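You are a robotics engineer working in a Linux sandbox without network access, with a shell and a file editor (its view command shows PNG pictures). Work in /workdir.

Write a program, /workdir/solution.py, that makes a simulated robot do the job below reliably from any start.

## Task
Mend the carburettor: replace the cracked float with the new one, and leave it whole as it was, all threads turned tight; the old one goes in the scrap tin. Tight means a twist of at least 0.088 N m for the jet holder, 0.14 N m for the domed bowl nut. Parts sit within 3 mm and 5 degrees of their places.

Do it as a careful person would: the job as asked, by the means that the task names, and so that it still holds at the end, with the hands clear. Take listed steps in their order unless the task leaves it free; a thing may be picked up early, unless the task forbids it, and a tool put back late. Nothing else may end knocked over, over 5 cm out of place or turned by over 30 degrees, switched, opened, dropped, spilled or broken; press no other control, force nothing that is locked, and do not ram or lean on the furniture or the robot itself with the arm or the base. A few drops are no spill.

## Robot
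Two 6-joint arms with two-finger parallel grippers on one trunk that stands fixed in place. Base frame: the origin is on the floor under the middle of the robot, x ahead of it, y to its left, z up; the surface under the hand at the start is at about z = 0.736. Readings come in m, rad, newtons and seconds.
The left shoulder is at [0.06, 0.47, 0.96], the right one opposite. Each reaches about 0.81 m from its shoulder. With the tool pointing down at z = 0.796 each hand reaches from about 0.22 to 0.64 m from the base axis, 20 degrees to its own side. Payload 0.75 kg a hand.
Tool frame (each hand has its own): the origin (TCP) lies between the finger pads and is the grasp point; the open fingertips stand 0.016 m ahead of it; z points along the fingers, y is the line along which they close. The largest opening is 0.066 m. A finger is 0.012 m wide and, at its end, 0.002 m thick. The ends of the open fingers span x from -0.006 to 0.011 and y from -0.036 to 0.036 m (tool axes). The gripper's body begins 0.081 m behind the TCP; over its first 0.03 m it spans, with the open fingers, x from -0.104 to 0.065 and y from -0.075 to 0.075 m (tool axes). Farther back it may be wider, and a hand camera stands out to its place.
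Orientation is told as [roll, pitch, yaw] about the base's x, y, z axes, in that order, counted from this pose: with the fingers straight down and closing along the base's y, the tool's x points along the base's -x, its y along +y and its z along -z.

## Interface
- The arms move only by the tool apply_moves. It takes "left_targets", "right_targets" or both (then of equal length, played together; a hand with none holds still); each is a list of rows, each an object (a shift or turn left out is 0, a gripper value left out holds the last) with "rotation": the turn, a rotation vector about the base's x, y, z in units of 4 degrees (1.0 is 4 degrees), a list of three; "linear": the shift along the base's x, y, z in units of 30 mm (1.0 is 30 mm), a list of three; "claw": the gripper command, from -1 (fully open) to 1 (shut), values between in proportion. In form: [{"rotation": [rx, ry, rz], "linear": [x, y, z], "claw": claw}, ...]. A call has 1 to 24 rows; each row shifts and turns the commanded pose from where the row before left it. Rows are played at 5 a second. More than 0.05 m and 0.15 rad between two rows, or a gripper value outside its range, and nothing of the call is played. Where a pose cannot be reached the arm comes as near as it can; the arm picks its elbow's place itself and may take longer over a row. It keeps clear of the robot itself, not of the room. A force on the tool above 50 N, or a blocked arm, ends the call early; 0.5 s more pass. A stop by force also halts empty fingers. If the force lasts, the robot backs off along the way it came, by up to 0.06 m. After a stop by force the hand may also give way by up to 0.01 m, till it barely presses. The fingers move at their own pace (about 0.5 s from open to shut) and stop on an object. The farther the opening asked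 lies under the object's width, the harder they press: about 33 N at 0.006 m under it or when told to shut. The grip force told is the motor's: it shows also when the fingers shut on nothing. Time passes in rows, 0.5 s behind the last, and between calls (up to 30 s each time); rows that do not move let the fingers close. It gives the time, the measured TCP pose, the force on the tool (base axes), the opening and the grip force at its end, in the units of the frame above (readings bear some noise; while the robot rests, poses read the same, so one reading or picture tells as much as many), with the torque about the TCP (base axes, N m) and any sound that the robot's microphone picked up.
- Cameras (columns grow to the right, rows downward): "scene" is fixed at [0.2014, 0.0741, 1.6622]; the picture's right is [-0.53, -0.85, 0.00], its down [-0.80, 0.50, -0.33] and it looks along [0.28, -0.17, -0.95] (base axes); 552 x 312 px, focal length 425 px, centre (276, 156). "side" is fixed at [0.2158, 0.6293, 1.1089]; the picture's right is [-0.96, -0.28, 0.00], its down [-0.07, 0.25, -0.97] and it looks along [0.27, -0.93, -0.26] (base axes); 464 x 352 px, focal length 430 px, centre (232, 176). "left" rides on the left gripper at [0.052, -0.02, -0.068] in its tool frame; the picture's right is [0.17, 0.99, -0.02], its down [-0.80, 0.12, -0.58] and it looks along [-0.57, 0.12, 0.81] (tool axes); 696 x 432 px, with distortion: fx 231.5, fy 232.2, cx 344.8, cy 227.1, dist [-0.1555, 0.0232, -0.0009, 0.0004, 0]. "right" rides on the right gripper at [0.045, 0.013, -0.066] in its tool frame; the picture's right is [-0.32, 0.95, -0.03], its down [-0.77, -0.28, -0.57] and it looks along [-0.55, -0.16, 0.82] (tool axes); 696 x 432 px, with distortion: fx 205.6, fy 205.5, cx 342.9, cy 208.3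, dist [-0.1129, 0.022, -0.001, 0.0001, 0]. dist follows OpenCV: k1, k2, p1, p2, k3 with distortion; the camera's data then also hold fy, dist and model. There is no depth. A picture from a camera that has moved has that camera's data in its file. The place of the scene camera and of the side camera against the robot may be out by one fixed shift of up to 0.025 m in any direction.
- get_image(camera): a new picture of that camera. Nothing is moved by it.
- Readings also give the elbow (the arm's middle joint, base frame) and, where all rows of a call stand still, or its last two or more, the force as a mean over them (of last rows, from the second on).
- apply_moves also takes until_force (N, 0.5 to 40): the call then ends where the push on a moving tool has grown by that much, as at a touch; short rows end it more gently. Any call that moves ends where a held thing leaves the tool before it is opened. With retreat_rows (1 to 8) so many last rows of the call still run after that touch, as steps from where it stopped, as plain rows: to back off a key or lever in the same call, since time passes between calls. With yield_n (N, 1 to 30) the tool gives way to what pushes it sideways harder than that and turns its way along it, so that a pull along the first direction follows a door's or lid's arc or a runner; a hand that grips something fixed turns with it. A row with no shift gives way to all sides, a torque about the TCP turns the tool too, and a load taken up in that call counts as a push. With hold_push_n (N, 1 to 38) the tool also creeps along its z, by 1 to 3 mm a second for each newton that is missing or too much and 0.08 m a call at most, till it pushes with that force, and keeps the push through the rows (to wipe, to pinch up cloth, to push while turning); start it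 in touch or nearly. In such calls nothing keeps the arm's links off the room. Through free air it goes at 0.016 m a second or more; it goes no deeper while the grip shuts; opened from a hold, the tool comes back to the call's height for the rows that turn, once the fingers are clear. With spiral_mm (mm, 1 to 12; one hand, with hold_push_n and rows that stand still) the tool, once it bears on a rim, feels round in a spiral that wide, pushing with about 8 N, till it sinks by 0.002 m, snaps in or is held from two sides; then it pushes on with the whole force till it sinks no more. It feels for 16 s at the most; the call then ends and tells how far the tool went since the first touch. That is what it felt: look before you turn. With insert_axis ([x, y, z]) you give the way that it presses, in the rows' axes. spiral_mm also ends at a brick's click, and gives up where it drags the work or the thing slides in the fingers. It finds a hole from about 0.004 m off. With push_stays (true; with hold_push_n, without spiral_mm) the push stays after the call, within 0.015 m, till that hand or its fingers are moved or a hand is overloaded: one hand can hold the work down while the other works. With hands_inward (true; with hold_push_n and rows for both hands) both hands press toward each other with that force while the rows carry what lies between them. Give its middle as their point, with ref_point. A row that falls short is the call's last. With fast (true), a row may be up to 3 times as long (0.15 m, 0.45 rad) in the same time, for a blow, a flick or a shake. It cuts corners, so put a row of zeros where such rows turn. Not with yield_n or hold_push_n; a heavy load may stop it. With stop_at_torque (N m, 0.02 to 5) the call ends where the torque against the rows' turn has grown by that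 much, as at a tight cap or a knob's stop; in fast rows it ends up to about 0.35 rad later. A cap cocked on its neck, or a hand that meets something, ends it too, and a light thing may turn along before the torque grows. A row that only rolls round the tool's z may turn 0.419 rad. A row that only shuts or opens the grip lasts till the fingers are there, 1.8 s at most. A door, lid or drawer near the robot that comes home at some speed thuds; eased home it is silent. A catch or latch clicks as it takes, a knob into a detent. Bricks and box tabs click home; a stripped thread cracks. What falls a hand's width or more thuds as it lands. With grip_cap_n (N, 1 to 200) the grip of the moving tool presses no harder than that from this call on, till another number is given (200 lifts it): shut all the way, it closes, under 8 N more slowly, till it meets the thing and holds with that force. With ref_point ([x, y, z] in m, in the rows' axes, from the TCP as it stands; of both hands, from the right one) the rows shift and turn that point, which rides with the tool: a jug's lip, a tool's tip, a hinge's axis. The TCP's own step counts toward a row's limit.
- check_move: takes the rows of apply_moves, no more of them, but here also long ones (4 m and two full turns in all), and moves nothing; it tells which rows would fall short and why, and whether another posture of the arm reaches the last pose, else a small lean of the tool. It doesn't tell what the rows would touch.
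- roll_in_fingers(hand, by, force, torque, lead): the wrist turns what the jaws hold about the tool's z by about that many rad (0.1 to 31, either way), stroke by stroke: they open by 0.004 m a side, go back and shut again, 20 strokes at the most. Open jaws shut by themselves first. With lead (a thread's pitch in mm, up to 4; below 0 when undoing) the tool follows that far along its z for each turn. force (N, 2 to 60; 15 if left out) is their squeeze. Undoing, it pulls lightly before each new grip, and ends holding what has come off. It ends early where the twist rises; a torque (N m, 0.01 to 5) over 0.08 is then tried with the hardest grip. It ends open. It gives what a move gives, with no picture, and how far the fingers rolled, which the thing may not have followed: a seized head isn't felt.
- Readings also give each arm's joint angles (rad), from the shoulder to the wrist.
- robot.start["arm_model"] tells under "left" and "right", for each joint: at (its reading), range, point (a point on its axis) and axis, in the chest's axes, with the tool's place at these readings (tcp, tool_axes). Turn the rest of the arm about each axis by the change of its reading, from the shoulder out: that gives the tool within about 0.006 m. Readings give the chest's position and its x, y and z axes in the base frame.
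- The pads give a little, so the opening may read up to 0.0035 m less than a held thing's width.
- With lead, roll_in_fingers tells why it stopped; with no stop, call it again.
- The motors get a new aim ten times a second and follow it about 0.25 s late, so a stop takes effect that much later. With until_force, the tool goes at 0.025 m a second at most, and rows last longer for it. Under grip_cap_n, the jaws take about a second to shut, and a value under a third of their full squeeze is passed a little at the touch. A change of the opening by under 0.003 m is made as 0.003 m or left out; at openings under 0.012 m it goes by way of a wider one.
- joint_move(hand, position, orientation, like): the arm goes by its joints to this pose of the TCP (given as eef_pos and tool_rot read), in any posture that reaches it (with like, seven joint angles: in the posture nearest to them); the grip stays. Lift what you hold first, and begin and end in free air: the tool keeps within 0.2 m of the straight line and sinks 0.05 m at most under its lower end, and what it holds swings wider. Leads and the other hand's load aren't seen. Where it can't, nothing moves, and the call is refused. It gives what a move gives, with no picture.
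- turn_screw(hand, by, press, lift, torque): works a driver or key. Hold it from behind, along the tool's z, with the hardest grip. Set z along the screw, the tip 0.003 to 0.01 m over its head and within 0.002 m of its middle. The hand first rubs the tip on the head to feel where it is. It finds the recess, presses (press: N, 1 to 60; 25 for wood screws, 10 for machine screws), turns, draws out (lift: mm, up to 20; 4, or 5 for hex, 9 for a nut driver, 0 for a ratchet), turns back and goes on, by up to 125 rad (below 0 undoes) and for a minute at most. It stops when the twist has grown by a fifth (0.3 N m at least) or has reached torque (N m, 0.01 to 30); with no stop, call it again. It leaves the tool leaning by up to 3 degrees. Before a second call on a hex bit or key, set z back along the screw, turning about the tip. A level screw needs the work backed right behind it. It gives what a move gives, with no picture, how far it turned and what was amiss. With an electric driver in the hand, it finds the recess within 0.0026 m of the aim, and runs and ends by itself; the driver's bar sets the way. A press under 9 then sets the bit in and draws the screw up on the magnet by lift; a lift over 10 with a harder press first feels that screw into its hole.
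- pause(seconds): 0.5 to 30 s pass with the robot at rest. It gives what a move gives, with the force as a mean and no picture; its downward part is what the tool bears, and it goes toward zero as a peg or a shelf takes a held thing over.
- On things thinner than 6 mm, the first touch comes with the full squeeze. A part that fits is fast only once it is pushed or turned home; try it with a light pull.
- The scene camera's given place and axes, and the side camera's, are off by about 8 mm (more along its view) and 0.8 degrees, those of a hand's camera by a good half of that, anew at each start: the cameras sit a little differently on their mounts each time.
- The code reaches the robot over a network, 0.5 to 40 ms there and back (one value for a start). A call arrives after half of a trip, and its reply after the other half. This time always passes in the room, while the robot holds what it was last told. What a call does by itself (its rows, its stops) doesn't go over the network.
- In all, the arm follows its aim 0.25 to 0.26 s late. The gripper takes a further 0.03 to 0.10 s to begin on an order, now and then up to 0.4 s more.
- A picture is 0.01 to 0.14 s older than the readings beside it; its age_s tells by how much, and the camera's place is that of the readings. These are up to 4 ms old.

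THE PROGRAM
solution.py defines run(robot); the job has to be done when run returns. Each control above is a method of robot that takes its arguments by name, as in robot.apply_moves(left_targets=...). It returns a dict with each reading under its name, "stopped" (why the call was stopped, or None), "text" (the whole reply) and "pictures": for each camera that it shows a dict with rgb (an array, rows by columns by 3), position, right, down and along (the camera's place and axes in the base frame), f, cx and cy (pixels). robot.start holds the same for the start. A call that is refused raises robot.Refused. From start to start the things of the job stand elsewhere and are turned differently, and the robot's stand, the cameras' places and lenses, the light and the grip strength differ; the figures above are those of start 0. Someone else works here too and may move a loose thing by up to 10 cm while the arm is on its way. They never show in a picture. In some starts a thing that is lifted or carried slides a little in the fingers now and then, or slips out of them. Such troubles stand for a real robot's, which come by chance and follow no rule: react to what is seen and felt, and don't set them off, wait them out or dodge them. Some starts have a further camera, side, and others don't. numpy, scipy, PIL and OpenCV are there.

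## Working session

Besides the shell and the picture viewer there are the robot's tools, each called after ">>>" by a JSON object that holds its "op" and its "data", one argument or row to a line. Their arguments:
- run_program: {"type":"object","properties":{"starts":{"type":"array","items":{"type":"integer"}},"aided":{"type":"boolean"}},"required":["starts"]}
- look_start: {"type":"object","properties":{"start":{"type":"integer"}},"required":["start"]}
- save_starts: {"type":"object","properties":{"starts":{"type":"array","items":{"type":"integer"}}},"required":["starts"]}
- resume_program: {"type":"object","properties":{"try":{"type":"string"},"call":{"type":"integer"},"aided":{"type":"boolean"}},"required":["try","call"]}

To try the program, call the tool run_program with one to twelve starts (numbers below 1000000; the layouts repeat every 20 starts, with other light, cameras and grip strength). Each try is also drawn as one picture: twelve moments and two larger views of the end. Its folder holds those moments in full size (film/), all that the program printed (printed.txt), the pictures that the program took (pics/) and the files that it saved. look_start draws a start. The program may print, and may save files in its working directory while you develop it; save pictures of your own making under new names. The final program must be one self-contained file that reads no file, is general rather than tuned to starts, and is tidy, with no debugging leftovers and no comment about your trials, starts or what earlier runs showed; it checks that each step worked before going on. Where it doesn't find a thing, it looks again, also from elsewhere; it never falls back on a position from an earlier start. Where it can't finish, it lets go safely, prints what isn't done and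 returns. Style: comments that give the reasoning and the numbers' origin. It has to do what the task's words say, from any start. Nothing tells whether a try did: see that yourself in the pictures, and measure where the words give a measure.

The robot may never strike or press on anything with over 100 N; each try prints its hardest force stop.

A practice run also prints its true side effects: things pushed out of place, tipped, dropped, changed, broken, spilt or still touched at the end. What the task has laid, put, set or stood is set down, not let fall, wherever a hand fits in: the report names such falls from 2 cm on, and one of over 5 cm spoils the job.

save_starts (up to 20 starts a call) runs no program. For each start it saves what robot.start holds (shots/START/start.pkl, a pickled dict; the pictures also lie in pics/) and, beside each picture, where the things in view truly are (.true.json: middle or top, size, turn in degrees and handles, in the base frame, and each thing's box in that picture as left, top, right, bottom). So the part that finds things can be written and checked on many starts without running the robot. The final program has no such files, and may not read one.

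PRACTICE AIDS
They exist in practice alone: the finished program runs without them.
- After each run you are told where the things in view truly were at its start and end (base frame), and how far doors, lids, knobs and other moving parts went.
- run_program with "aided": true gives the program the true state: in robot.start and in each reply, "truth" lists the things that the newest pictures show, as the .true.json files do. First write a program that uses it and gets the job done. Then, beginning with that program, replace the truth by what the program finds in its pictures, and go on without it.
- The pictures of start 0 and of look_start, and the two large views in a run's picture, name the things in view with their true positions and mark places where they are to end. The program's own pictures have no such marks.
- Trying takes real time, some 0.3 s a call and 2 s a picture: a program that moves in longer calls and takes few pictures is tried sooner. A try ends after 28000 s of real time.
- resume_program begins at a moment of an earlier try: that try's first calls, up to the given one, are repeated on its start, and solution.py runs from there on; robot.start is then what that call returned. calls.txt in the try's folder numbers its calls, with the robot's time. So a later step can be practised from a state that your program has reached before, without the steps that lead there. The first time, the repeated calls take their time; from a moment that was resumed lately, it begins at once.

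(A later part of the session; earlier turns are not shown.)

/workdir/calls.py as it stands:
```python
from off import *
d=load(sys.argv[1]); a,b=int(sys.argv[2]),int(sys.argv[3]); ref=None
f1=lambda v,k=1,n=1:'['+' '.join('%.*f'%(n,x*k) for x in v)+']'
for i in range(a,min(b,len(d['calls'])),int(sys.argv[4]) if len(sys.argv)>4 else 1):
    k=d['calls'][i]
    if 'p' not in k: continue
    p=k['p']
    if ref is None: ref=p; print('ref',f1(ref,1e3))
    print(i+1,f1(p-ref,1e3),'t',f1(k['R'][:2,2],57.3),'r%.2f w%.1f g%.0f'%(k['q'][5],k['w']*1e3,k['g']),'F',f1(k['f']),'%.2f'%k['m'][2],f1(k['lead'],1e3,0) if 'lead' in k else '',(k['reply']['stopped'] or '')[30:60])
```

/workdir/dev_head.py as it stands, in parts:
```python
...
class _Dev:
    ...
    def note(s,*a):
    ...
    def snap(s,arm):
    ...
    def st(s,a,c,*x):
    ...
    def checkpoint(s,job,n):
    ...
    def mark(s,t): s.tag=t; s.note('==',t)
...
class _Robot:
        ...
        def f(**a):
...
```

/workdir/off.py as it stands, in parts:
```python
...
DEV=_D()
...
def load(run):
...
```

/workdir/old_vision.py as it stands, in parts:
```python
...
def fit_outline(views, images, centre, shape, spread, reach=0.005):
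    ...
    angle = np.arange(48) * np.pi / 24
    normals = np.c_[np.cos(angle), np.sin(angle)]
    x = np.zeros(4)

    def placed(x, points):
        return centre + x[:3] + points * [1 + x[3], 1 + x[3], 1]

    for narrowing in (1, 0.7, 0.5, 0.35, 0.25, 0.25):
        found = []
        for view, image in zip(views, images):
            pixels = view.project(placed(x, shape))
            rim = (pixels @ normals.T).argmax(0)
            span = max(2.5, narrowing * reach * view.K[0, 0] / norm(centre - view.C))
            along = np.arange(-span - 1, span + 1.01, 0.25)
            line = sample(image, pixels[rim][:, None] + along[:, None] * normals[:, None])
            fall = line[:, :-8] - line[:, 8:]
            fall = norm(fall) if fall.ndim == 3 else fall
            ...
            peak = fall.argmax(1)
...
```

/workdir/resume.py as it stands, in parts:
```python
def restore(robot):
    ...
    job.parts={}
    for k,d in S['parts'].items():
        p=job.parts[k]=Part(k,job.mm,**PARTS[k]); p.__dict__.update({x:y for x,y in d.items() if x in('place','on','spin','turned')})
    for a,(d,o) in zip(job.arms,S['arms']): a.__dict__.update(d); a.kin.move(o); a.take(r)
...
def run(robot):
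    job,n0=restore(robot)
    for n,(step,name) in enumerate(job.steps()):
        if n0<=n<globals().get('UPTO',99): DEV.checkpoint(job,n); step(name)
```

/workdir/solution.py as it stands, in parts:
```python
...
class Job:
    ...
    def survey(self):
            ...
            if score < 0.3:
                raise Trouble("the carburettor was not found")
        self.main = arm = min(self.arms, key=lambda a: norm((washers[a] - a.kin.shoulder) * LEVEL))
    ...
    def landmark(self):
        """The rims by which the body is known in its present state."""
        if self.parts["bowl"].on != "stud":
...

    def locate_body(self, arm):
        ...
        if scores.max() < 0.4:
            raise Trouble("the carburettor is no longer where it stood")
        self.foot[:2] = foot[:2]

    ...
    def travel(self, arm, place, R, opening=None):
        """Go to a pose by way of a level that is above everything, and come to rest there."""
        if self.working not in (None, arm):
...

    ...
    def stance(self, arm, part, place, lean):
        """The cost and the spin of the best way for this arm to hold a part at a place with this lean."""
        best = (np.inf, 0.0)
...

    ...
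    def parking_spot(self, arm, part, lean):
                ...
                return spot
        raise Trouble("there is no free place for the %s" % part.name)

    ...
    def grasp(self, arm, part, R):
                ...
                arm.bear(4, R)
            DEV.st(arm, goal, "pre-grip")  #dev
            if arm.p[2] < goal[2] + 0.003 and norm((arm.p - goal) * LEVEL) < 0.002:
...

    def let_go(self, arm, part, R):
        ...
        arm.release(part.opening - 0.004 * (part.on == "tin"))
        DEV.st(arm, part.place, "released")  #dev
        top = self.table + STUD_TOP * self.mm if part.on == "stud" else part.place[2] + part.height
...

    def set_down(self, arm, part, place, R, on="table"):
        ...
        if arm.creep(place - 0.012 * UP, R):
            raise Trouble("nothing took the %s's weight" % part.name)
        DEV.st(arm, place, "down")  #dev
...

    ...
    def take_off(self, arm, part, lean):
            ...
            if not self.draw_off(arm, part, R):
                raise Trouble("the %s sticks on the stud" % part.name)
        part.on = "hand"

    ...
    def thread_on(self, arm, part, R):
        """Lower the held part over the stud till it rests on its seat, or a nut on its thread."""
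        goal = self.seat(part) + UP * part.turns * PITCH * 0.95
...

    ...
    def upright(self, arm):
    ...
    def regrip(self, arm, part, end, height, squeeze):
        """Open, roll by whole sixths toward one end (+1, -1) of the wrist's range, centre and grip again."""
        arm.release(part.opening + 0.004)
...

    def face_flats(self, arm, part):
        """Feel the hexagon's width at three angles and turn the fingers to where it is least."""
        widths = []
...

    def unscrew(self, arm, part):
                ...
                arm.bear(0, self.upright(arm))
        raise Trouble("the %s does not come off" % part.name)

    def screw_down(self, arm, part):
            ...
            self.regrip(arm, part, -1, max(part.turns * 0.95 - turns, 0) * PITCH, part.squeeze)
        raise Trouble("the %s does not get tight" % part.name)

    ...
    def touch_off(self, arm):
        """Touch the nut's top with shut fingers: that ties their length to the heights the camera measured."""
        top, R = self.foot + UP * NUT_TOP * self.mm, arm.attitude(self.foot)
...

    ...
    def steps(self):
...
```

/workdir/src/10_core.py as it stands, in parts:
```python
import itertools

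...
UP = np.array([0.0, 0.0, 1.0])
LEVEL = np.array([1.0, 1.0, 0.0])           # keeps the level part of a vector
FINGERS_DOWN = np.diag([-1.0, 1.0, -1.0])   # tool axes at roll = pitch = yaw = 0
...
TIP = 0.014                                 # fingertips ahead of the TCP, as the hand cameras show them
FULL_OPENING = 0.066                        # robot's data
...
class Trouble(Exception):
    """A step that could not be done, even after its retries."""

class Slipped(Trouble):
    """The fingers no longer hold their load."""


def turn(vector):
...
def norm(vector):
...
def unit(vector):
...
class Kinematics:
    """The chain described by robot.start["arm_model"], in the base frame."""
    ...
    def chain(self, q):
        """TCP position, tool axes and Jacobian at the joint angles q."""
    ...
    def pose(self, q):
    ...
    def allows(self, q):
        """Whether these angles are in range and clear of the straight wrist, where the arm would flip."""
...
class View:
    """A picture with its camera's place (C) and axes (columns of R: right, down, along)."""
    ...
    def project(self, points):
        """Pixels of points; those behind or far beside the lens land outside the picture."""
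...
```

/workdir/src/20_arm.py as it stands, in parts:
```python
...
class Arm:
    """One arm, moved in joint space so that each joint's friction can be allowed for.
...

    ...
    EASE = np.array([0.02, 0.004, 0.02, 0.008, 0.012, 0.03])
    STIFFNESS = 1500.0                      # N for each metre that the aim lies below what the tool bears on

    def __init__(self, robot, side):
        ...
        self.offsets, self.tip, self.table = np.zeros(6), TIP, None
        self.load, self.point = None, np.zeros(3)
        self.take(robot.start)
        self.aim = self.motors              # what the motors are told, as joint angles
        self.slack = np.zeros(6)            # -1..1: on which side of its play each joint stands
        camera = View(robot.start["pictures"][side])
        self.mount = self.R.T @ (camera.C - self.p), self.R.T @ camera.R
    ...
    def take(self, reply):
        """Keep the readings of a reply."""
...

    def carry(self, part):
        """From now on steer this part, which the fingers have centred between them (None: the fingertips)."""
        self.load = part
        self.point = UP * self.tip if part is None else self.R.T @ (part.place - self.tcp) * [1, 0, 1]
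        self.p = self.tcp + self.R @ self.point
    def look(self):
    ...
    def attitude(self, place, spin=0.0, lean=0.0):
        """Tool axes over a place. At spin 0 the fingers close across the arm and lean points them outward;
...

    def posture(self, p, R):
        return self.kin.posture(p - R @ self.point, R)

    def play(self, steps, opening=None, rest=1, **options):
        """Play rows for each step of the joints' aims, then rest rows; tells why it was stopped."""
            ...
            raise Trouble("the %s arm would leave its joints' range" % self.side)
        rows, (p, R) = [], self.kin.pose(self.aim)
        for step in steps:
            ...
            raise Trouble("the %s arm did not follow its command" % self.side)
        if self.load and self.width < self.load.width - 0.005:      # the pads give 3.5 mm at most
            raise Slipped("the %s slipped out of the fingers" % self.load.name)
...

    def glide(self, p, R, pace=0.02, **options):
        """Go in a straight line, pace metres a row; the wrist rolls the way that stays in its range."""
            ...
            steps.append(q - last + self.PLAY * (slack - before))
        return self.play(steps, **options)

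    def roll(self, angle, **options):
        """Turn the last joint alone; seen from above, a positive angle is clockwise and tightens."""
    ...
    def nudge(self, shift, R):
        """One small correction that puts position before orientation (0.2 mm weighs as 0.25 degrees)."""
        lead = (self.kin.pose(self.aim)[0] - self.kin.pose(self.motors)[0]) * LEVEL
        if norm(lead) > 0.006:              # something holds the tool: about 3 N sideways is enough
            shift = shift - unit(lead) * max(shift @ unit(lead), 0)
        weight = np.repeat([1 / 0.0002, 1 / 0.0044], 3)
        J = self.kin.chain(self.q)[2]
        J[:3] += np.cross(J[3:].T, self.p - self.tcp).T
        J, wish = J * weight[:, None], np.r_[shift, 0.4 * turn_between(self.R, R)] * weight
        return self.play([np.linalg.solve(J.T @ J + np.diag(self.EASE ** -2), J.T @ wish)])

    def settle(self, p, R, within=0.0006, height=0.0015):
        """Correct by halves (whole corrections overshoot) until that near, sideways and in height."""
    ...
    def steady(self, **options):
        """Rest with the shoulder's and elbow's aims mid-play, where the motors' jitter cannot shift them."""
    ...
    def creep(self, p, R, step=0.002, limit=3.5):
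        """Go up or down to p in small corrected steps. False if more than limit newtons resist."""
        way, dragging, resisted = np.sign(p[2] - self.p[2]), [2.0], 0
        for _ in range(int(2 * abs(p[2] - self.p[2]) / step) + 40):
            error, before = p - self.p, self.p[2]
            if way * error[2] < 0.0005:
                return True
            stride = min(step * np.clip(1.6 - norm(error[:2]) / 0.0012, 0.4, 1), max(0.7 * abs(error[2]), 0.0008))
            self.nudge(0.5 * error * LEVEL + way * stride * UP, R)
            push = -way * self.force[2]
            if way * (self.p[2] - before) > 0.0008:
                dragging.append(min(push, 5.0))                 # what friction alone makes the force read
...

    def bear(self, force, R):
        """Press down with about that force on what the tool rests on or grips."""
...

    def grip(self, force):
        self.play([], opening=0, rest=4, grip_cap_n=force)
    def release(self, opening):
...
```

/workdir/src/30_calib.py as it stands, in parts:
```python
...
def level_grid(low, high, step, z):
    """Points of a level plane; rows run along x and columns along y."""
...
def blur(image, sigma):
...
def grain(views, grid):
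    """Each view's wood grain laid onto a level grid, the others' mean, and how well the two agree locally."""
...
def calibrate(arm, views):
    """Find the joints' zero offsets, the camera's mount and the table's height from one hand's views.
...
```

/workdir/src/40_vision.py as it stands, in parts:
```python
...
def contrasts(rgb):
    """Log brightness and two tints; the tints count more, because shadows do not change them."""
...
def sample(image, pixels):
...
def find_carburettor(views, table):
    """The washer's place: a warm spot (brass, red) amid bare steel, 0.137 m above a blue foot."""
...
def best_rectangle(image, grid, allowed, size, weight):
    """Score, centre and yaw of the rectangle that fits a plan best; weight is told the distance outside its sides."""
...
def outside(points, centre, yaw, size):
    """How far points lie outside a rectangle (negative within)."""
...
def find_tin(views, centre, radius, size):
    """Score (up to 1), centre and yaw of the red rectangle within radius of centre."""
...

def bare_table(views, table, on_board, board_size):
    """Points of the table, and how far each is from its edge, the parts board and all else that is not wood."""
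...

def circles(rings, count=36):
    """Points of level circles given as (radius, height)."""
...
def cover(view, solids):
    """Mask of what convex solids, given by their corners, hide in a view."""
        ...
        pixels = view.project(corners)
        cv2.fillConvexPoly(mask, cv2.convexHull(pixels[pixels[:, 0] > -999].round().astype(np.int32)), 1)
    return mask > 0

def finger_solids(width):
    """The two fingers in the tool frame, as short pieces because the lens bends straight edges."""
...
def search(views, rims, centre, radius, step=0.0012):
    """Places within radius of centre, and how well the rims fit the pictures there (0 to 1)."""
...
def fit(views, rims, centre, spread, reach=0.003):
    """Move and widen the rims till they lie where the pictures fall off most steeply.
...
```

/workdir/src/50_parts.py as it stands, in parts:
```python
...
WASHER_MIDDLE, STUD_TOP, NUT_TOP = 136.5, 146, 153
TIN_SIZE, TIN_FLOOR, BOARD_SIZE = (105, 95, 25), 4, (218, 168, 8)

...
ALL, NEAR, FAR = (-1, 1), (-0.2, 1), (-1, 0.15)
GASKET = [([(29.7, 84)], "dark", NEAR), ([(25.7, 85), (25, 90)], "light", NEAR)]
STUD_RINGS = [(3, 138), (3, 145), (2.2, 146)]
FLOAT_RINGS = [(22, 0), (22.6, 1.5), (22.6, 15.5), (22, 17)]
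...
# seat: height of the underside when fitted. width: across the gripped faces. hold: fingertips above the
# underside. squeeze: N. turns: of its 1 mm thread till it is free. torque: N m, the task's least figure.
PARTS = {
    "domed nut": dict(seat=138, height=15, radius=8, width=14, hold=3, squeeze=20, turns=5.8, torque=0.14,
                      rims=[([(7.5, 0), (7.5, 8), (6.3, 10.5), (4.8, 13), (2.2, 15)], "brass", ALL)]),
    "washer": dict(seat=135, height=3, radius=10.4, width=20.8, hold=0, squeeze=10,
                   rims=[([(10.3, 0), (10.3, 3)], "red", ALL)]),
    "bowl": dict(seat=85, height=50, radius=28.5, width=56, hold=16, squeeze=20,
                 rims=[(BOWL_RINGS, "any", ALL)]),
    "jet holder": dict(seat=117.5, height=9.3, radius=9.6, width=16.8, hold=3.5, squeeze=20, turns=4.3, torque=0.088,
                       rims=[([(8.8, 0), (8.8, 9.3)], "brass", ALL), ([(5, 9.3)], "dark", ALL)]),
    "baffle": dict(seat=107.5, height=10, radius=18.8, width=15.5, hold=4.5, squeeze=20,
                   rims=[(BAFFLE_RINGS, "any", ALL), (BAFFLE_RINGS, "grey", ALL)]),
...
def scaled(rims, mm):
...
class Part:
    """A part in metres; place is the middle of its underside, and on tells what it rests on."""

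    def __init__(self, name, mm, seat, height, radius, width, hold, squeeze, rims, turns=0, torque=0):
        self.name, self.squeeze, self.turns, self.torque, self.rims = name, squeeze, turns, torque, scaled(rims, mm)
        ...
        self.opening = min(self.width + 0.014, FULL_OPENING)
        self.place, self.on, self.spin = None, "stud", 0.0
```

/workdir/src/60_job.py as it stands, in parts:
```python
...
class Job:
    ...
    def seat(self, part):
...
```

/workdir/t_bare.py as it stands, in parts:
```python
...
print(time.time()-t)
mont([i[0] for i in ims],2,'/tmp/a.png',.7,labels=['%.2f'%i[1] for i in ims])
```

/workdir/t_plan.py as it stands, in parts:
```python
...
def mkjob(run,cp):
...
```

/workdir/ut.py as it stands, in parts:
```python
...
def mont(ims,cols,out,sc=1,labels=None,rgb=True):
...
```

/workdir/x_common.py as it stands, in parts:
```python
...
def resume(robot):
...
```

```bash
cd /workdir && python3 calls.py 019_start35 1296 1328 1; python3 calls.py 019_start35 392 408 1; grep -h "float middle" -o runs/00*start5*/printed.txt | head -1; ls runs
```

```text
ref [372.7 -160.4 865.3]
1297 [0.0 0.0 0.0] t [0.1 0.1] r-0.00 w14.4 g18 F [0.6 0.6 0.5] 0.01 [-2 3 1] 
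1298 [-0.5 -0.7 -2.2] t [0.1 0.1] r-0.00 w14.4 g18 F [0.6 0.9 2.5] -0.01 [-2 3 1] 
1299 [-0.2 -0.1 -4.3] t [0.1 0.2] r-0.00 w14.4 g18 F [1.5 0.6 2.4] 0.01 [-2 3 1] 
1300 [-0.5 -0.5 -5.8] t [0.2 0.3] r-0.01 w14.4 g18 F [1.4 1.7 2.2] 0.03 [-2 3 1] 
1301 [-0.5 -0.2 -8.4] t [0.2 0.1] r-0.00 w14.4 g18 F [1.1 -0.7 2.4] 0.05 [-2 3 2] 
1302 [-0.3 -0.2 -9.3] t [0.4 0.3] r-0.00 w14.4 g18 F [2.3 2.5 2.8] 0.00 [-3 3 1] 
1303 [-0.2 -0.1 -11.6] t [0.2 0.1] r0.00 w14.4 g17 F [1.7 0.5 2.1] 0.01 [-3 2 1] 
1304 [-0.5 -0.1 -12.4] t [0.3 0.2] r0.00 w14.4 g17 F [2.8 2.5 2.6] -0.01 [-3 2 -0] 
1305 [-0.4 -0.1 -14.4] t [0.4 0.3] r0.00 w14.4 g18 F [3.3 2.9 2.8] -0.02 [-3 2 -0] 
1306 [-0.4 -0.2 -15.7] t [0.4 0.3] r0.00 w14.4 g18 F [3.9 2.3 2.1] 0.01 [-4 2 -1] 
1307 [-0.3 -0.1 -17.5] t [0.4 0.3] r0.00 w14.4 g18 F [4.2 3.0 7.0] 0.02 [-4 2 -1] 
1308 [-0.4 -0.0 -17.5] t [0.5 0.4] r-0.00 w14.4 g17 F [4.1 1.3 8.6] 0.00 [-4 2 -3] 
1310 [-0.6 -0.2 -17.5] t [0.4 0.3] r-0.00 w14.4 g17 F [3.7 1.6 3.0] -0.01 [-4 2 1] 
1311 [-1.4 -0.3 -17.3] t [0.3 0.2] r0.00 w14.4 g17 F [2.8 3.0 -0.7] 0.03 [-3 2 2] 
1312 [-1.4 -0.3 -17.3] t [0.3 0.2] r0.00 w14.4 g18 F [4.4 3.6 0.5] 0.02 [-3 2 1] 
1313 [-4.8 -3.7 -14.7] t [-0.2 -0.2] r0.00 w29.4 g0 F [-1.0 -1.0 3.1] -0.03 [-2 4 1] 
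1314 [-7.1 -5.9 -14.6] t [-1.0 -0.7] r-0.00 w29.4 g0 F [-2.5 -2.4 0.2] 0.00 [1 6 5] 
1315 [-6.5 -5.1 -13.8] t [-0.8 -0.7] r0.00 w29.4 g0 F [-3.5 -2.3 0.5] -0.05 [1 6 6] 
1316 [-6.0 -4.8 -13.1] t [-0.7 -0.6] r-0.00 w29.4 g0 F [-4.2 -2.9 -0.6] -0.07 [1 5 7] 
1317 [-5.9 -5.0 -13.1] t [-0.8 -0.7] r-0.00 w29.4 g0 F [-3.4 -2.2 -0.8] 0.02 [2 6 8] 
1318 [-5.3 -4.6 -12.4] t [-0.7 -0.6] r-0.00 w29.4 g0 F [-0.2 -1.0 -0.5] -0.04 [2 6 9] 
1319 [-5.2 -4.6 -12.4] t [-0.7 -0.6] r-0.00 w29.4 g0 F [-1.5 -0.7 -2.1] -0.02 [2 6 12] 
1320 [-5.7 -4.7 -11.8] t [-0.9 -0.8] r-0.00 w29.4 g0 F [-2.0 -1.7 -0.9] -0.02 [2 6 15] 
1321 [-5.6 -4.7 -11.6] t [-0.9 -0.8] r-0.00 w29.4 g0 F [1.3 1.1 -2.0] -0.03 [2 6 16] 
1322 [-5.6 -4.7 -11.6] t [-0.9 -0.8] r-0.00 w29.4 g0 F [-0.4 -0.1 -3.2] -0.02 [2 6 18] 
1323 [-6.1 -5.2 -10.6] t [-1.0 -0.8] r-0.00 w29.4 g0 F [0.7 0.2 -2.4] -0.05 [3 6 19] 
1324 [-5.0 -4.3 -8.0] t [-0.5 -0.4] r-0.00 w29.4 g0 F [3.2 3.6 0.0] 0.01 [2 5 18] 
1325 [-5.7 -4.7 -5.8] t [-0.5 -0.4] r-0.00 w29.4 g0 F [-0.3 0.5 -2.0] -0.02 [3 5 20] 
1326 [-5.4 -4.6 -4.8] t [-0.6 -0.6] r-0.00 w29.4 g0 F [-0.7 0.3 -3.6] -0.01 [3 5 21] 
1327 [-4.7 -4.4 -0.6] t [-0.3 -0.2] r-0.00 w29.4 g0 F [3.3 2.1 -2.5] 0.00 [2 5 19] 
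1328 [-5.2 -5.1 2.0] t [-0.4 -0.3] r-0.00 w29.4 g0 F [-0.3 -0.8 -2.9] -0.01 [3 6 21] 
ref [429.4 -669.7 755.0]
393 [0.0 0.0 0.0] t [0.1 -0.2] r-0.00 w18.3 g10 F [-1.5 1.2 2.3] 0.04 [5 -2 2] 
394 [0.1 0.1 -2.2] t [0.1 -0.2] r-0.00 w18.3 g10 F [-1.4 1.2 2.3] 0.01 [6 -3 3] 
395 [-0.1 0.2 -4.8] t [0.1 -0.2] r-0.00 w18.3 g9 F [-2.0 0.9 1.3] 0.07 [6 -3 3] 
396 [0.1 0.2 -6.0] t [0.1 -0.2] r-0.00 w18.3 g10 F [-1.2 1.2 1.9] 0.01 [5 -3 2] 
397 [0.6 0.5 -8.1] t [0.3 0.1] r-0.00 w18.3 g10 F [-0.9 0.0 1.3] -0.02 [5 -3 3] 
398 [0.8 -0.1 -8.9] t [0.4 -0.0] r-0.00 w18.3 g9 F [-1.5 1.3 1.9] -0.03 [5 -3 1] 
399 [0.9 -0.2 -9.1] t [0.4 -0.0] r-0.00 w18.3 g10 F [-4.3 1.6 7.9] -0.05 [5 -3 -0] 
400 [0.9 -0.3 -9.1] t [0.4 -0.0] r-0.00 w18.3 g10 F [-4.8 2.6 10.5] -0.06 [4 -3 -2] 
401 [0.9 -0.3 -9.2] t [0.4 -0.0] r-0.00 w18.3 g10 F [-2.7 1.5 8.5] -0.07 [4 -3 2] 
402 [-1.4 0.2 -9.0] t [-0.3 -0.1] r0.01 w18.3 g9 F [-1.5 0.0 0.1] -0.07 [7 -3 6] 
403 [-4.5 1.9 -11.5] t [-0.5 0.0] r0.01 w34.5 g0 F [-1.7 1.4 -0.5] 0.02 [7 -4 6] 
404 [-5.3 2.3 -11.6] t [-0.7 0.3] r-0.00 w34.5 g0 F [-1.7 0.3 -0.8] 0.02 [8 -4 10] 
405 [-7.2 3.4 -11.4] t [-1.3 0.5] r-0.00 w34.5 g0 F [-1.1 0.7 -1.2] 0.04 [10 -5 13] 
406 [-7.1 3.8 -11.4] t [-1.2 0.7] r-0.00 w34.5 g0 F [2.2 -0.1 -2.1] 0.01 [10 -6 14] 
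407 [-6.5 3.7 -11.1] t [-0.9 0.7] r-0.00 w34.5 g0 F [2.9 -2.5 -3.2] -0.03 [9 -6 15] 
408 [-6.6 3.2 -9.8] t [-0.9 0.6] r-0.00 w34.5 g0 F [4.3 -2.0 -3.0] -0.05 [9 -5 16] 
002_start0
003_start0
004_start0
004_start13
004_start17
004_start2
004_start5
004_start9
005_start0
005_start5
006_start13
006_start17
006_start2
006_start21
006_start28
006_start35
006_start38
006_start50
007_start28
008_start14
008_start17
008_start37
009_start35
010_start35
011_start35
012_start35
013_start35
014_start35
015_start10
015_start26
015_start35
016_start35
017_start35
017_start8
018_start35
018_start8
019_start35
019_start8
```

```bash
cd /workdir && cat > /tmp/t.py <<'E'
import sys; sys.path.insert(0,'/workdir')
from off import *
ims=[]
def scat(x,y,c,title):
    im=np.full((260,300,3),255,np.uint8); xl,xh=np.percentile(x,[.3,99.7]); yl,yh=np.percentile(y,[.3,99.7])
    for a,b,k in zip(x,y,c): cv2.circle(im,(int(10+(a-xl)/(xh-xl)*280),int(250-(b-yl)/(yh-yl)*220)),1,[(0,0,0),(255,0,0),(0,0,255)][int(k)],-1)
    cv2.putText(im,title+' x%.0f..%.0f y%.2f..%.2f'%(xl,xh,yl,yh),(2,12),0,.4,(0,0,0)); return im
for r,side,a,b in (('019_start35','right',255,600),('019_start8','left',260,940)):
    d=load(r); K=Kinematics(d['data']['start'],side)
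    C=[c for c in d['calls'][a:b] if 'lag' in c and c['side']==side]
    tau=np.array([K.chain(c['q'])[2].T@np.r_[c['f'],c['m']] for c in C]); lag=np.array([c['lag'] for c in C]); q=np.array([c['q'] for c in C]); dq=np.r_[np.zeros((1,6)),np.diff(q,axis=0)]
    ok=(np.abs(dq)<.05).all(1)
    for j in range(6):
        mv=np.sign(dq[ok,j])*(np.abs(dq[ok,j])>.0008); ims.append(scat(lag[ok,j]*1e3,tau[ok,j],mv,'J%d'%(j+1)))
        dl=(lag[3:]-lag[:-3])[ok[3:]&ok[:-3]&ok[1:-2]&ok[2:-1],j]; dt=(tau[3:]-tau[:-3])[ok[3:]&ok[:-3]&ok[1:-2]&ok[2:-1],j]; k=dl@dt/(dl@dl)
        print(side,j+1,'K %.1f'%-k,'res %.3f'%(np.std(dt-k*dl)/1.41),'moving+',np.percentile(tau[ok,j][mv>0],[20,50,80]),'moving-',np.percentile(tau[ok,j][mv<0],[20,50,80]),'stuck',np.percentile(tau[ok,j][mv==0],[3,97]))
mont(ims,6,'/tmp/a.png',.8)
E
python3 /tmp/t.py
```

```text
right 1 K 12.3 res 0.220 moving+ [-0.27 -0.1   0.04] moving- [-0.18  0.08  0.17] stuck [-0.46  0.4 ]
right 2 K 71.4 res 0.702 moving+ [-0.91 -0.55 -0.02] moving- [0.06 0.56 1.15] stuck [-3.09  1.91]
right 3 K 90.8 res 0.692 moving+ [-1.15 -0.73  0.04] moving- [-0.17  0.61  1.  ] stuck [-1.73  1.17]
right 4 K 5.5 res 0.088 moving+ [-0.1  -0.01  0.06] moving- [-0.03  0.01  0.07] stuck [-0.18  0.18]
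right 5 K 19.0 res 0.314 moving+ [-0.67 -0.14  0.16] moving- [-0.33 -0.07  0.27] stuck [-1.11  1.06]
right 6 K 1.0 res 0.028 moving+ [-0.03  0.    0.02] moving- [-0.03  0.    0.03] stuck [-0.04  0.06]
left 1 K 39.2 res 0.283 moving+ [-0.33 -0.1   0.13] moving- [-0.11  0.02  0.27] stuck [-0.51  0.6 ]
left 2 K 66.8 res 0.945 moving+ [-0.92 -0.29  1.15] moving- [-1.05  0.16  0.87] stuck [-2.53  1.84]
left 3 K 34.9 res 1.176 moving+ [-1.87 -1.14 -0.05] moving- [-0.43  1.16  2.04] stuck [-1.94  1.94]
left 4 K 5.5 res 0.106 moving+ [-0.12 -0.01  0.08] moving- [-0.07  0.03  0.12] stuck [-0.18  0.24]
left 5 K 52.3 res 0.681 moving+ [-0.59  0.26  1.25] moving- [-1.14 -0.35  0.36] stuck [-1.68  1.51]
left 6 K 1.0 res 0.023 moving+ [-0.02  0.    0.02] moving- [-0.02  0.    0.02] stuck [-0.05  0.04]
```

View /tmp/a.png

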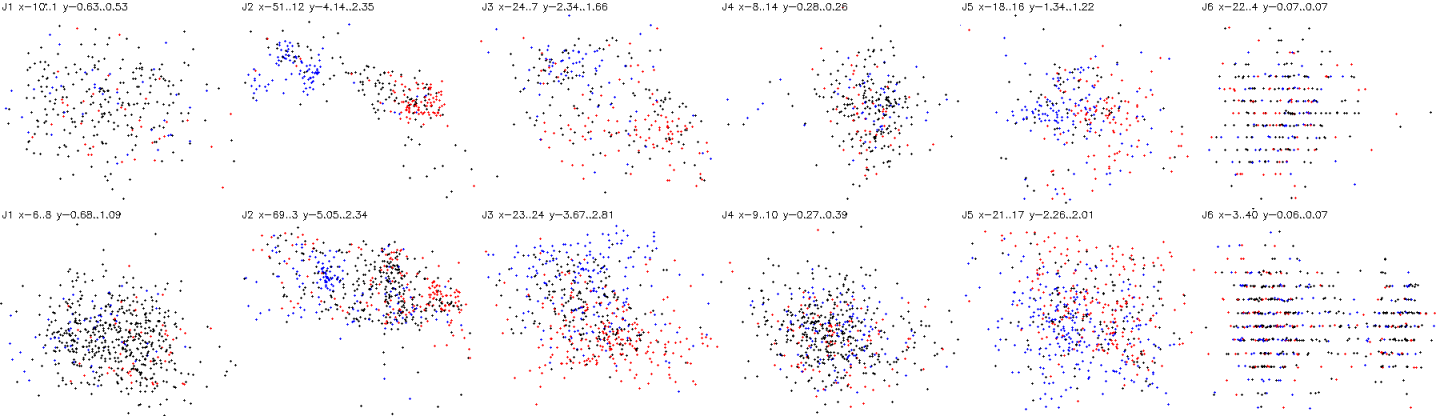

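```bash
cd /workdir && cp -r src src_v1 && python3 - <<'E'
p='src/10_core.py'; s=open(p).read()
s=s.replace('''class Slipped(Trouble):
    """The fingers no longer hold their load."""''','''class Mishap(Trouble):
    """Something went wrong that a fresh look and another try may put right."""''')
open(p,'w').write(s)

p='src/20_arm.py'; s=open(p).read()
s=s.replace('''    STIFFNESS = 1500.0                      # N for each metre that the aim lies below what the tool bears on
''','''    # Shift of the aims (rad) for one more newton straight down, from the arm's stiffness of about 1.5 N/mm.
    PRESS = np.array([0, 0.001, 0.0014, 0, 0, 0])
''')
s=s.replace('''        self.load, self.point = None, np.zeros(3)
''','''        self.point = np.zeros(3)
''')
s=s.replace('''        camera = View(robot.start''','''        self.trail = []                     # each free move of the joints, and how far their aims then led
        self.sag = np.zeros(6)              # the aims' lead in the middle of the play, which gravity sets
        camera = View(robot.start''')
s=s.replace('''        self.load = part
''','''        self.load, self.held_width = part, self.width
''')
s=s.replace('''        rows, (p, R) = [], self.kin.pose(self.aim)''','''        rows, start, (p, R) = [], self.motors, self.kin.pose(self.aim)''')
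a=s.index("        if self.load and self.width < self.load.width"); b=s.index("    def glide")
s=s[:a]+'''        if self.load and self.width < self.held_width - 0.003:      # more than a hexagon's corners make
            part, part.place = self.load, self.p.copy()
            self.carry(None)
            raise Mishap("the %s slipped out of the fingers" % part.name)
        if abs(self.force[2]) < 4.5 and not self.reply["stopped"]:
            self.trail.append((self.motors - start, self.aim - self.motors))
        return self.reply["stopped"]

    def jump(self, aim):
        """Go by the joints. The order is absolute, so it also ends any drift in the sum of the rows."""
        p, R = self.kin.pose(aim)
        angles = Rotation.from_matrix(R @ FINGERS_DOWN).as_euler("xyz")
        like = np.insert(self.kin.signs * aim, 2, 0)
        self.take(self.robot.joint_move(hand=self.side, position=(p - self.kin.origin).tolist(),
                                        orientation=angles.tolist(), like=like.tolist()))
        self.aim, self.slack = aim, np.clip(self.slack + (aim - self.aim) / self.PLAY, -1, 1)

    def refresh(self):
        """In free air: make sure of the aim, and learn from the moves so far where each joint's mid-play lies."""
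        with contextlib.suppress(self.robot.Refused):
            self.jump(self.aim)
        for joint, (moves, leads) in enumerate(np.transpose(self.trail)):
            sides = leads[moves > 0.001], leads[moves < -0.001]
            if min(map(len, sides)) >= 3:
                self.sag[joint] = np.mean([np.median(side) for side in sides])

'''+s[b:]
s=s.replace('''        lead = (self.kin.pose(self.aim)[0] - self.kin.pose(self.motors)[0]) * LEVEL
        if norm(lead) > 0.006:              # something holds the tool: about 3 N sideways is enough
            shift = shift - unit(lead) * max(shift @ unit(lead), 0)
        weight = np.repeat([1 / 0.0002, 1 / 0.0044], 3)
        J = self.kin.chain(self.q)[2]
''','''        J = self.kin.chain(self.q)[2]
        lead = J[:3] @ ((self.aim - self.motors - self.sag) * [1, 0, 1, 1, 1, 1]) * LEVEL
        if norm(lead) > 0.008:              # something holds the tool: about 3 N sideways is enough
            shift = shift - unit(lead) * max(shift @ unit(lead), 0)
        weight = np.repeat([1 / 0.0002, 1 / 0.0044], 3)
''')
s=s.replace('''        way, dragging, resisted = np.sign(p[2] - self.p[2]), [2.0], 0
''','''        way, dragging, resisted = np.sign(p[2] - self.p[2]), [2.0], 0
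        # First wind the shoulder's aim through its play, or the elbow would swing the hand sideways.
        start, wind = self.q[1], self.PLAY[1] * (1 + way * self.slack[1])
        for _ in range(6 if wind > 0.002 else 0):
            self.play([np.eye(6)[1] * -way * wind])
            wind = 0.004
            if abs(self.q[1] - start) > 0.0008 or -way * self.force[2] > 5:
                break
''')
a=s.index("    def bear"); b=s.index("    def grip")
s=s[:a]+'''    def bear(self, force):
        """Take all strain off what the tool rests on or grips, then press straight down with about that force."""
        self.play([self.motors + self.sag + self.PRESS * force - self.aim])
        self.slack, start = np.zeros(6), self.p[2]
        for _ in range(6):
            missing = force - self.force[2]
            if abs(missing) < 2 or abs(self.p[2] - start) > 0.0008:
                break
            self.play([self.PRESS * np.clip(missing, -6, 6)])

'''+s[b:]
open(p,'w').write(s)
p='src/10_core.py'; s=open(p).read(); open(p,'w').write(s.replace("import itertools","import contextlib\nimport itertools"))
E
cat > t_stud.py <<'E'
import off; from off import *
from t_plan import mkjob
X=[]; off.DEV.fitted=lambda x:X.append(x)
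order=["domed nut","washer","bowl","jet holder","baffle","cracked float","new float"]
for r in sys.argv[1:]:
    job,d=mkjob(r,'cp0'); notes=open(glob.glob('runs/%s*/notes.txt'%r)[0]).read().splitlines()
    for l in notes:
        if l.split()[1:2]==['body'] or l.split()[1:2]==['main']:
            n=int(l.split()[0]); V=[v for v in d['views'] if v.call<=n][-3:]; o=''
            for k in order:
                p=job.parts[k]; P,S=search(V,p.rims[:1],job.seat(p),.003); o+=' | %s %.2f'%(k[:3],S.max())
                if S.max()>.6: c,sh=fit(V,p.rims[:1],P[S.argmax()],[.002,.002,.004,.0003],.002); o+=' %.2f z%.1f r%.1f'%(sh,X[-1][2]*1e3,X[-1][3]*1e3)
            G=scaled(GASKET,job.mm); P,S=search(V,G,job.foot,.003); o+=' | G %.2f'%S.max()
            if S.max()>.6:
                for g in G: fit(V,[g],P[S.argmax()],[.002,.002,.004,.001],.002); o+=' z%.1f r%.1f'%(X[-1][2]*1e3,X[-1][3]*1e3)
            print(n,o)
E
python3 t_stud.py 019_start35 019_start8
```

```text
69  | dom 0.96 0.86 z0.7 r-0.1 | was 0.72 0.65 z0.6 r-0.0 | bow 0.85 0.72 z-0.9 r0.7 | jet 0.36 | baf 0.46 | cra 0.38 | new 0.24 | G 0.21
321  | dom 0.48 | was 1.00 0.94 z-0.2 r-0.2 | bow 0.85 0.72 z-0.9 r0.4 | jet 0.34 | baf 0.44 | cra 0.39 | new 0.20 | G 0.19
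431  | dom 0.15 | was 0.03 | bow 0.86 0.76 z-0.9 r0.4 | jet 0.20 | baf 0.28 | cra 0.27 | new 0.22 | G 0.25
598  | dom 0.24 | was 0.17 | bow 0.47 | jet 0.84 0.60 z-0.3 r-0.3 | baf 0.96 0.89 z0.6 r-0.0 | cra 0.93 0.57 z0.0 r-0.4 | new 0.11 | G 0.86 z1.5 r-0.1 z4.7 r-0.2
781  | dom -0.01 | was 0.10 | bow 0.48 | jet 0.26 | baf 0.96 0.90 z-0.2 r0.0 | cra 0.94 0.62 z-0.2 r-0.2 | new 0.16 | G 0.88 z0.9 r0.1 z4.1 r-0.1
908  | dom 0.15 | was 0.17 | bow 0.52 | jet 0.19 | baf 0.59 | cra 0.99 0.72 z-1.2 r0.1 | new -0.24 | G 0.88 z0.6 r0.0 z4.3 r-0.1
1070  | dom 0.04 | was 0.09 | bow 0.50 | jet 0.33 | baf 0.59 | cra 0.68 0.67 z-8.4 r0.6 | new 0.23 | G 0.93 z0.8 r0.1 z5.1 r-0.3
1195  | dom 0.05 | was 0.09 | bow 0.48 | jet 0.29 | baf 0.44 | cra 0.96 0.73 z-0.8 r0.2 | new 0.87 0.85 z0.3 r-0.2 | G 0.93 z0.7 r0.0 z3.8 r-0.3
1352  | dom 0.02 | was 0.10 | bow 0.49 | jet 0.28 | baf 0.76 0.69 z1.9 r0.3 | cra 0.92 0.67 z-0.6 r0.2 | new 0.79 0.72 z-0.1 r0.0 | G 0.92 z1.0 r-0.0 z4.5 r-0.3
1657  | dom 0.32 | was 0.17 | bow 0.50 | jet 0.84 0.58 z-0.7 r-0.3 | baf 0.73 0.65 z1.7 r0.3 | cra 0.91 0.74 z-0.1 r-0.0 | new 0.74 0.78 z0.3 r-0.2 | G 0.91 z1.0 r-0.1 z3.2 r-0.4
1817  | dom 0.23 | was 0.04 | bow 0.91 0.66 z-1.2 r0.7 | jet 0.21 | baf 0.30 | cra 0.29 | new 0.23 | G 0.23
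1927  | dom 0.54 | was 1.00 0.94 z-0.2 r-0.2 | bow 0.87 0.67 z-0.7 r0.5 | jet 0.33 | baf 0.43 | cra 0.41 | new 0.19 | G 0.37
75  | dom 0.83 0.76 z1.1 r-0.2 | was 0.77 0.76 z0.1 r-0.3 | bow 0.86 0.84 z-1.8 r0.6 | jet 0.40 | baf 0.44 | cra 0.40 | new 0.27 | G 0.21
307  | dom 0.51 | was 1.00 1.00 z-0.1 r-0.3 | bow 0.86 0.83 z-1.3 r0.4 | jet 0.31 | baf 0.44 | cra 0.40 | new 0.28 | G 0.21
444  | dom 0.10 | was 0.02 | bow 0.86 0.83 z-2.0 r0.6 | jet 0.21 | baf 0.27 | cra 0.31 | new 0.32 | G 0.35
606  | dom 0.04 | was 0.09 | bow 0.46 | jet 0.90 0.76 z-0.4 r-0.6 | baf 0.95 0.94 z0.3 r-0.1 | cra 0.92 0.62 z-3.8 r-0.1 | new 0.26 | G 0.80 z1.2 r-0.3 z4.8 r-0.1
859  | dom 0.17 | was 0.14 | bow 0.45 | jet 0.24 | baf 0.95 0.96 z-0.0 r-0.1 | cra 0.92 0.68 z-3.0 r0.1 | new 0.13 | G 0.83 z0.9 r-0.2 z4.8 r-0.1
```

```bash
cd /workdir && python3 - <<'E'
p='src/50_parts.py'; s=open(p).read()
s=s.replace('''GASKET = [([(29.7, 84)], "dark", NEAR), ([(25.7, 85), (25, 90)], "light", NEAR)]
STUD_RINGS = [(3, 138), (3, 145), (2.2, 146)]''','''GASKET = [([(29.7, 85)], "dark", NEAR), ([(25.5, 89.5)], "light", NEAR)]
STUD_RINGS = [(3, 137), (3, 144), (2.2, 145)]''')
s=s.replace('''# underside. squeeze: N. turns: of its 1 mm thread till it is free. torque: N m, the task's least figure.''','''# underside. rest: the same where they rest beside a small part. squeeze: N (the floats are thin and hollow).
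# turns: of its thread till it is free. torque: N m, the task's least figure.''')
s=s.replace('width=14, hold=3,','width=14, hold=3, rest=0,').replace('width=20.8, hold=0,','width=20.8, hold=0, rest=0,').replace('width=16.8, hold=3.5,','width=16.8, hold=3.5, rest=0,').replace('width=15.5, hold=4.5,','width=15.5, hold=4.5, rest=2.5,')
s=s.replace("turns=5.8","turns=5.5").replace("turns=4.3","turns=4")
s=s.replace("squeeze, rims, turns=0, torque=0):","squeeze, rims, rest=None, turns=0, torque=0):")
s=s.replace('''        self.place, self.on, self.spin = None, "stud", 0.0''','''        self.rest = None if rest is None else rest * mm
        self.place, self.on, self.home = None, "stud", False''')
s=s.replace('''place is the middle of its underside, and on tells what it rests on."""''','''place is the middle of its underside, on what holds it, home whether it is refitted."""''')
open(p,'w').write(s)

p='src/40_vision.py'; s=open(p).read()
a=s.index('def bare_table'); b=s.index('def circles')
s=s[:a]+'''class Plan:
    """The table seen from straight above, pieced together from one hand's views."""

    STEP = 0.002

    def __init__(self, views, level):
        self.views, self.grid = views, level_grid((0.1, -0.75), (0.7, 0.75), self.STEP, level)
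        layers = np.sort([sample(np.where(view.hidden[..., None], np.float32(np.nan), view.rgb),
                                 view.project(self.grid)) for view in views], axis=0)
        # A brightish one of the views at each point is free of the arm's moving shadow.
        rgb = np.take_along_axis(layers, np.isfinite(layers).sum(0, keepdims=True) * 3 // 5, 0)[0]
        self.colour = contrasts(cv2.medianBlur(np.nan_to_num(rgb).astype(np.uint8), 7))     # without the planks' seams

    def board(self, near, size):
        """Centre, yaw and size of the parts board, found by its outline."""
        outline = np.minimum(norm(cv2.morphologyEx(self.colour, cv2.MORPH_GRADIENT, np.ones((3, 3)))) / 0.16, 1)
        _, centre, yaw = best_rectangle(outline, self.grid, norm(self.grid - near) < 0.2, size,
                                        lambda beyond: np.where(abs(beyond) < 0.003, 1.0, -0.3 * (abs(beyond) < 0.012)))
        return centre, yaw, size

    def room(self):
        """Points of the table, and how far each is from its edge and from all that is not wood."""
        # The top is where the views agree on the grain; the 17 cells of that test reach past its edge.
        agreed = blur(np.sort(grain(self.views, self.grid)[2], axis=0)[-2] > 0.45, 4) > 0.5
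        regions = ndimage.label(ndimage.binary_erosion(agreed, iterations=12))[0]
        largest = regions == np.bincount(regions[regions > 0]).argmax()
        top = cv2.fillConvexPoly(np.zeros(largest.shape, np.uint8), cv2.convexHull(cv2.findNonZero(np.uint8(largest))), 1)
        odd = blur(self.colour, 2) - np.median(self.colour[largest], axis=0)
        wood = (top > 0) & (odd[..., 0] < 0.4) & (norm(odd[..., 1:]) < 0.3)
        room = ndimage.distance_transform_edt(np.pad(wood, 1))[1:-1, 1:-1] * self.STEP
        return self.grid[::5, ::5].reshape(-1, 3), room[::5, ::5].ravel()


'''+s[b:]
open(p,'w').write(s)
E
cat > src/60_job.py <<'E'

# ---------------------------------------------------------------- the job

# Fingertip poses for the survey of the right arm (mirrored for the left), all over 4 cm above the tallest part:
# x, y, z, yaw, and the tilts away from the shoulder and across. Varied tilts and yaws bring out the offsets.
SURVEY = [(.34, -.56, .95, -.4, .1, -.1), (.36, -.42, .95, .3, 0, 0), (.42, -.34, .97, .5, .25, 0),
          (.28, -.30, .94, 0, 0, .2), (.36, -.25, .94, -.9, 0, 0), (.42, -.20, .95, .2, 0, -.2),
          (.34, -.18, .94, 1.4, 0, 0), (.34, -.16, .95, 2.4, 0, 0), (.30, -.14, .99, .8, -.2, 0),
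          (.40, -.08, .96, 0, .3, 0), (.28, -.04, .95, -.6, 0, 0), (.33, 0, .96, .5, .3, .15),
          (.30, .06, .97, -.1, .45, -.15)]
SIXTH = np.pi / 3           # a hexagon's period
PITCH = 0.001               # of both threads
ROLL_END = 2.93             # the last joint's range is 3.05 rad either way
HARD_GRIP = 33              # N, all that the gripper has


class Job:
    def __init__(self, robot):
        self.arms = [Arm(robot, "right"), Arm(robot, "left")]
        self.working = None

    # ------------------------------------------------------------ getting to know the scene

    def stand_by(self, arm):
        place = arm.kin.shoulder * [1, 1.06, 0] + [0.24, 0, 0.99]
        arm.jump(arm.posture(place, arm.attitude(place)) - arm.offsets)

    def scan(self, arm, shift):
        mirror, views = 1 if arm.side == "right" else -1, []
        for x, y, z, yaw, lean, sway in SURVEY:
            place = (np.array([x, y, z]) + shift) * [1, mirror, 1]
            outward = unit((place - arm.kin.shoulder) * LEVEL)
            tilt = turn(lean * np.cross(outward, UP) + sway * mirror * outward)
            arm.glide(place, tilt @ turn(UP * yaw * mirror) @ FINGERS_DOWN, pace=0.03, rest=4)
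            views.append(arm.look())
        self.stand_by(arm)
        return views

    def survey(self):
        """Calibrate both arms and find all things; if anything is missed, look again from other places."""
        DEV.mark("survey")  #dev
        for shift in ((0, 0, 0), (0.02, -0.03, 0.02), (-0.02, 0.01, 0.01)):
            self.withdraw()
            try:
                return self.recognise({arm: self.scan(arm, shift) for arm in self.arms})
            except Trouble as trouble:
                missed = trouble
                DEV.note("RESURVEY", trouble)  #dev
        raise missed

    def recognise(self, views):
        washers = {}
        for arm in self.arms:
            calibrate(arm, views[arm])
            score, washers[arm] = find_carburettor(views[arm], arm.table)
            DEV.note(arm.side, "carb", float(score), washers[arm] * 1e3, arm.table, arm.offsets * 1e3)  #dev
            if score < 0.3:
                raise Trouble("the carburettor was not found")
        self.main = main = min(self.arms, key=lambda arm: norm((washers[arm] - arm.kin.shoulder) * LEVEL))
        self.table = main.table
        for arm in self.arms:       # each arm's own picture of the room is off by some mm: use the main arm's
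            shift = np.r_[(washers[main] - washers[arm])[:2], main.table - arm.table]
            arm.shift_frame(shift)
            for view in views[arm]:
                view.C = view.C + shift
        middle, close = washers[main], None
        for _ in range(3):
            self.mm, self.foot = (middle[2] - self.table) / WASHER_MIDDLE, np.r_[middle[:2], self.table]
            close = close or self.walk_round(main)
            middle, share = fit(close, scaled(WASHER_EDGE, self.mm), middle, [0.005, 0.005, 0.01, 0.0005], reach=0.005)
        DEV.note("main", main.side, "foot", self.foot * 1e3, "scale", self.mm * 1e3, "share", share)  #dev
        if share < 0.5 or not 0.00085 < self.mm < 0.00115:
            raise Trouble("the carburettor's washer was not recognised")
        self.parts = {name: Part(name, self.mm, **sizes) for name, sizes in PARTS.items()}
        for part in self.parts.values():
            part.place = self.seat(part)
        score, self.tin, self.tin_yaw = max((find_tin(seen, self.foot, 0.35, TIN_SIZE * self.mm)
                                             for seen in views.values()), key=lambda found: found[0])
        DEV.note("tin", float(score), self.tin * 1e3, self.tin_yaw)  #dev
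        if score < 0.4:
            raise Trouble("the scrap tin was not found")
        new, middle = self.parts["new float"], np.array([0.38, self.foot[1], self.table + BOARD_SIZE[2] * self.mm])
        places, scores, seen = max(((*search(seen[::2], new.rims, middle, 0.4, 0.003), seen) for seen in views.values()),
                                   key=lambda found: found[1].max())
        new.place, new.on = places[scores.argmax()], "table"
        DEV.note("float", scores.max(), scores[norm(places - new.place) > 0.02].max(), new.place * 1e3)  #dev
        if scores.max() < 0.65:
            raise Trouble("the new float was not found")
        self.board = Plan(seen, middle[2]).board(new.place, BOARD_SIZE * self.mm)
        self.spots, self.room = Plan(views[main], self.table).room()
        self.room = np.minimum(self.room, outside(self.spots, *self.board))

    def touch_off(self, arm):
        """Touch the nut's top with shut fingers: that ties their length to the heights the camera measured."""
        nut, R = self.parts["domed nut"], arm.attitude(self.foot)
        self.inspect(arm, nut)
        top = nut.place + UP * nut.height
        arm.grip(15)
        arm.settle(top + 0.012 * UP, R, 0.001, 0.004)
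        if not arm.creep(top - 0.006 * UP, R, step=0.0015):
            DEV.st(arm, top, "touch")  #dev
            arm.tip += np.clip(arm.p[2] - top[2], -0.003, 0.003)
            arm.carry(None)
            arm.bear(0)
        arm.creep(top + 0.01 * UP, R, step=0.004)

    # ------------------------------------------------------------ looking closely

    def seat(self, part):
        return self.foot + UP * part.seat

    def walk_round(self, arm, lean=0.0):
        """Three pictures of the carburettor from different sides, so that one-sided errors cancel."""
        above, views = self.foot + UP * (NUT_TOP * self.mm + 0.02), []
        for spin in (0.5, -0.5, 0.0) if lean else (2.1, -2.1, 0.0):
            R = arm.attitude(self.foot, spin, lean)
            self.travel(arm, arm.within_reach(above, R, 0.25), R, FULL_OPENING)
            views.append(arm.look())
        return views

    def landmark(self):
        """The rims by which the body is known in its present state."""
        nut = self.parts["domed nut"]
        if self.parts["bowl"].on != "stud":
            return scaled(GASKET, self.mm)
        if nut.on == "stud":
            return [(rings + [0, nut.place[2] - self.table], *rest) for rings, *rest in nut.rims]
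        return scaled([(STUD_RINGS, "not red" if self.parts["washer"].on == "stud" else "brass", FAR)], self.mm)

    def body_in(self, views, radius):
        """The body's foot in these views, or None if it is not within radius of where it stood."""
        places, scores = max((search(views, self.landmark(), self.foot + UP * z, radius) for z in (0, 0.003, -0.003)),
                             key=lambda found: found[1].max())
        foot, share = fit(views, self.landmark(), places[scores.argmax()], [0.003, 0.003, 0.003, 0.0002], 0.002)
        DEV.note("body", (foot - self.foot) * 1e3, scores.max(), share)  #dev
        return foot if scores.max() > 0.55 else None

    def locate_body(self, arm, lean=0.0):
        """The body stands loose and may have shifted. Only the main arm's view counts; the other's is laid onto it."""
        for _ in range(3):
            views = self.walk_round(arm, lean)
            foot = next((at for radius in (0.02, 0.12) for at in [self.body_in(views, radius)] if at is not None), None)
            if foot is not None:
                moved = foot - self.foot
                if arm is self.main or norm(moved) > 0.025:
                    self.foot = self.foot + moved * LEVEL
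                else:
                    arm.shift_frame(-moved)
                if norm(moved) < 0.008:
                    return
        raise Trouble("the carburettor is no longer where it stood")

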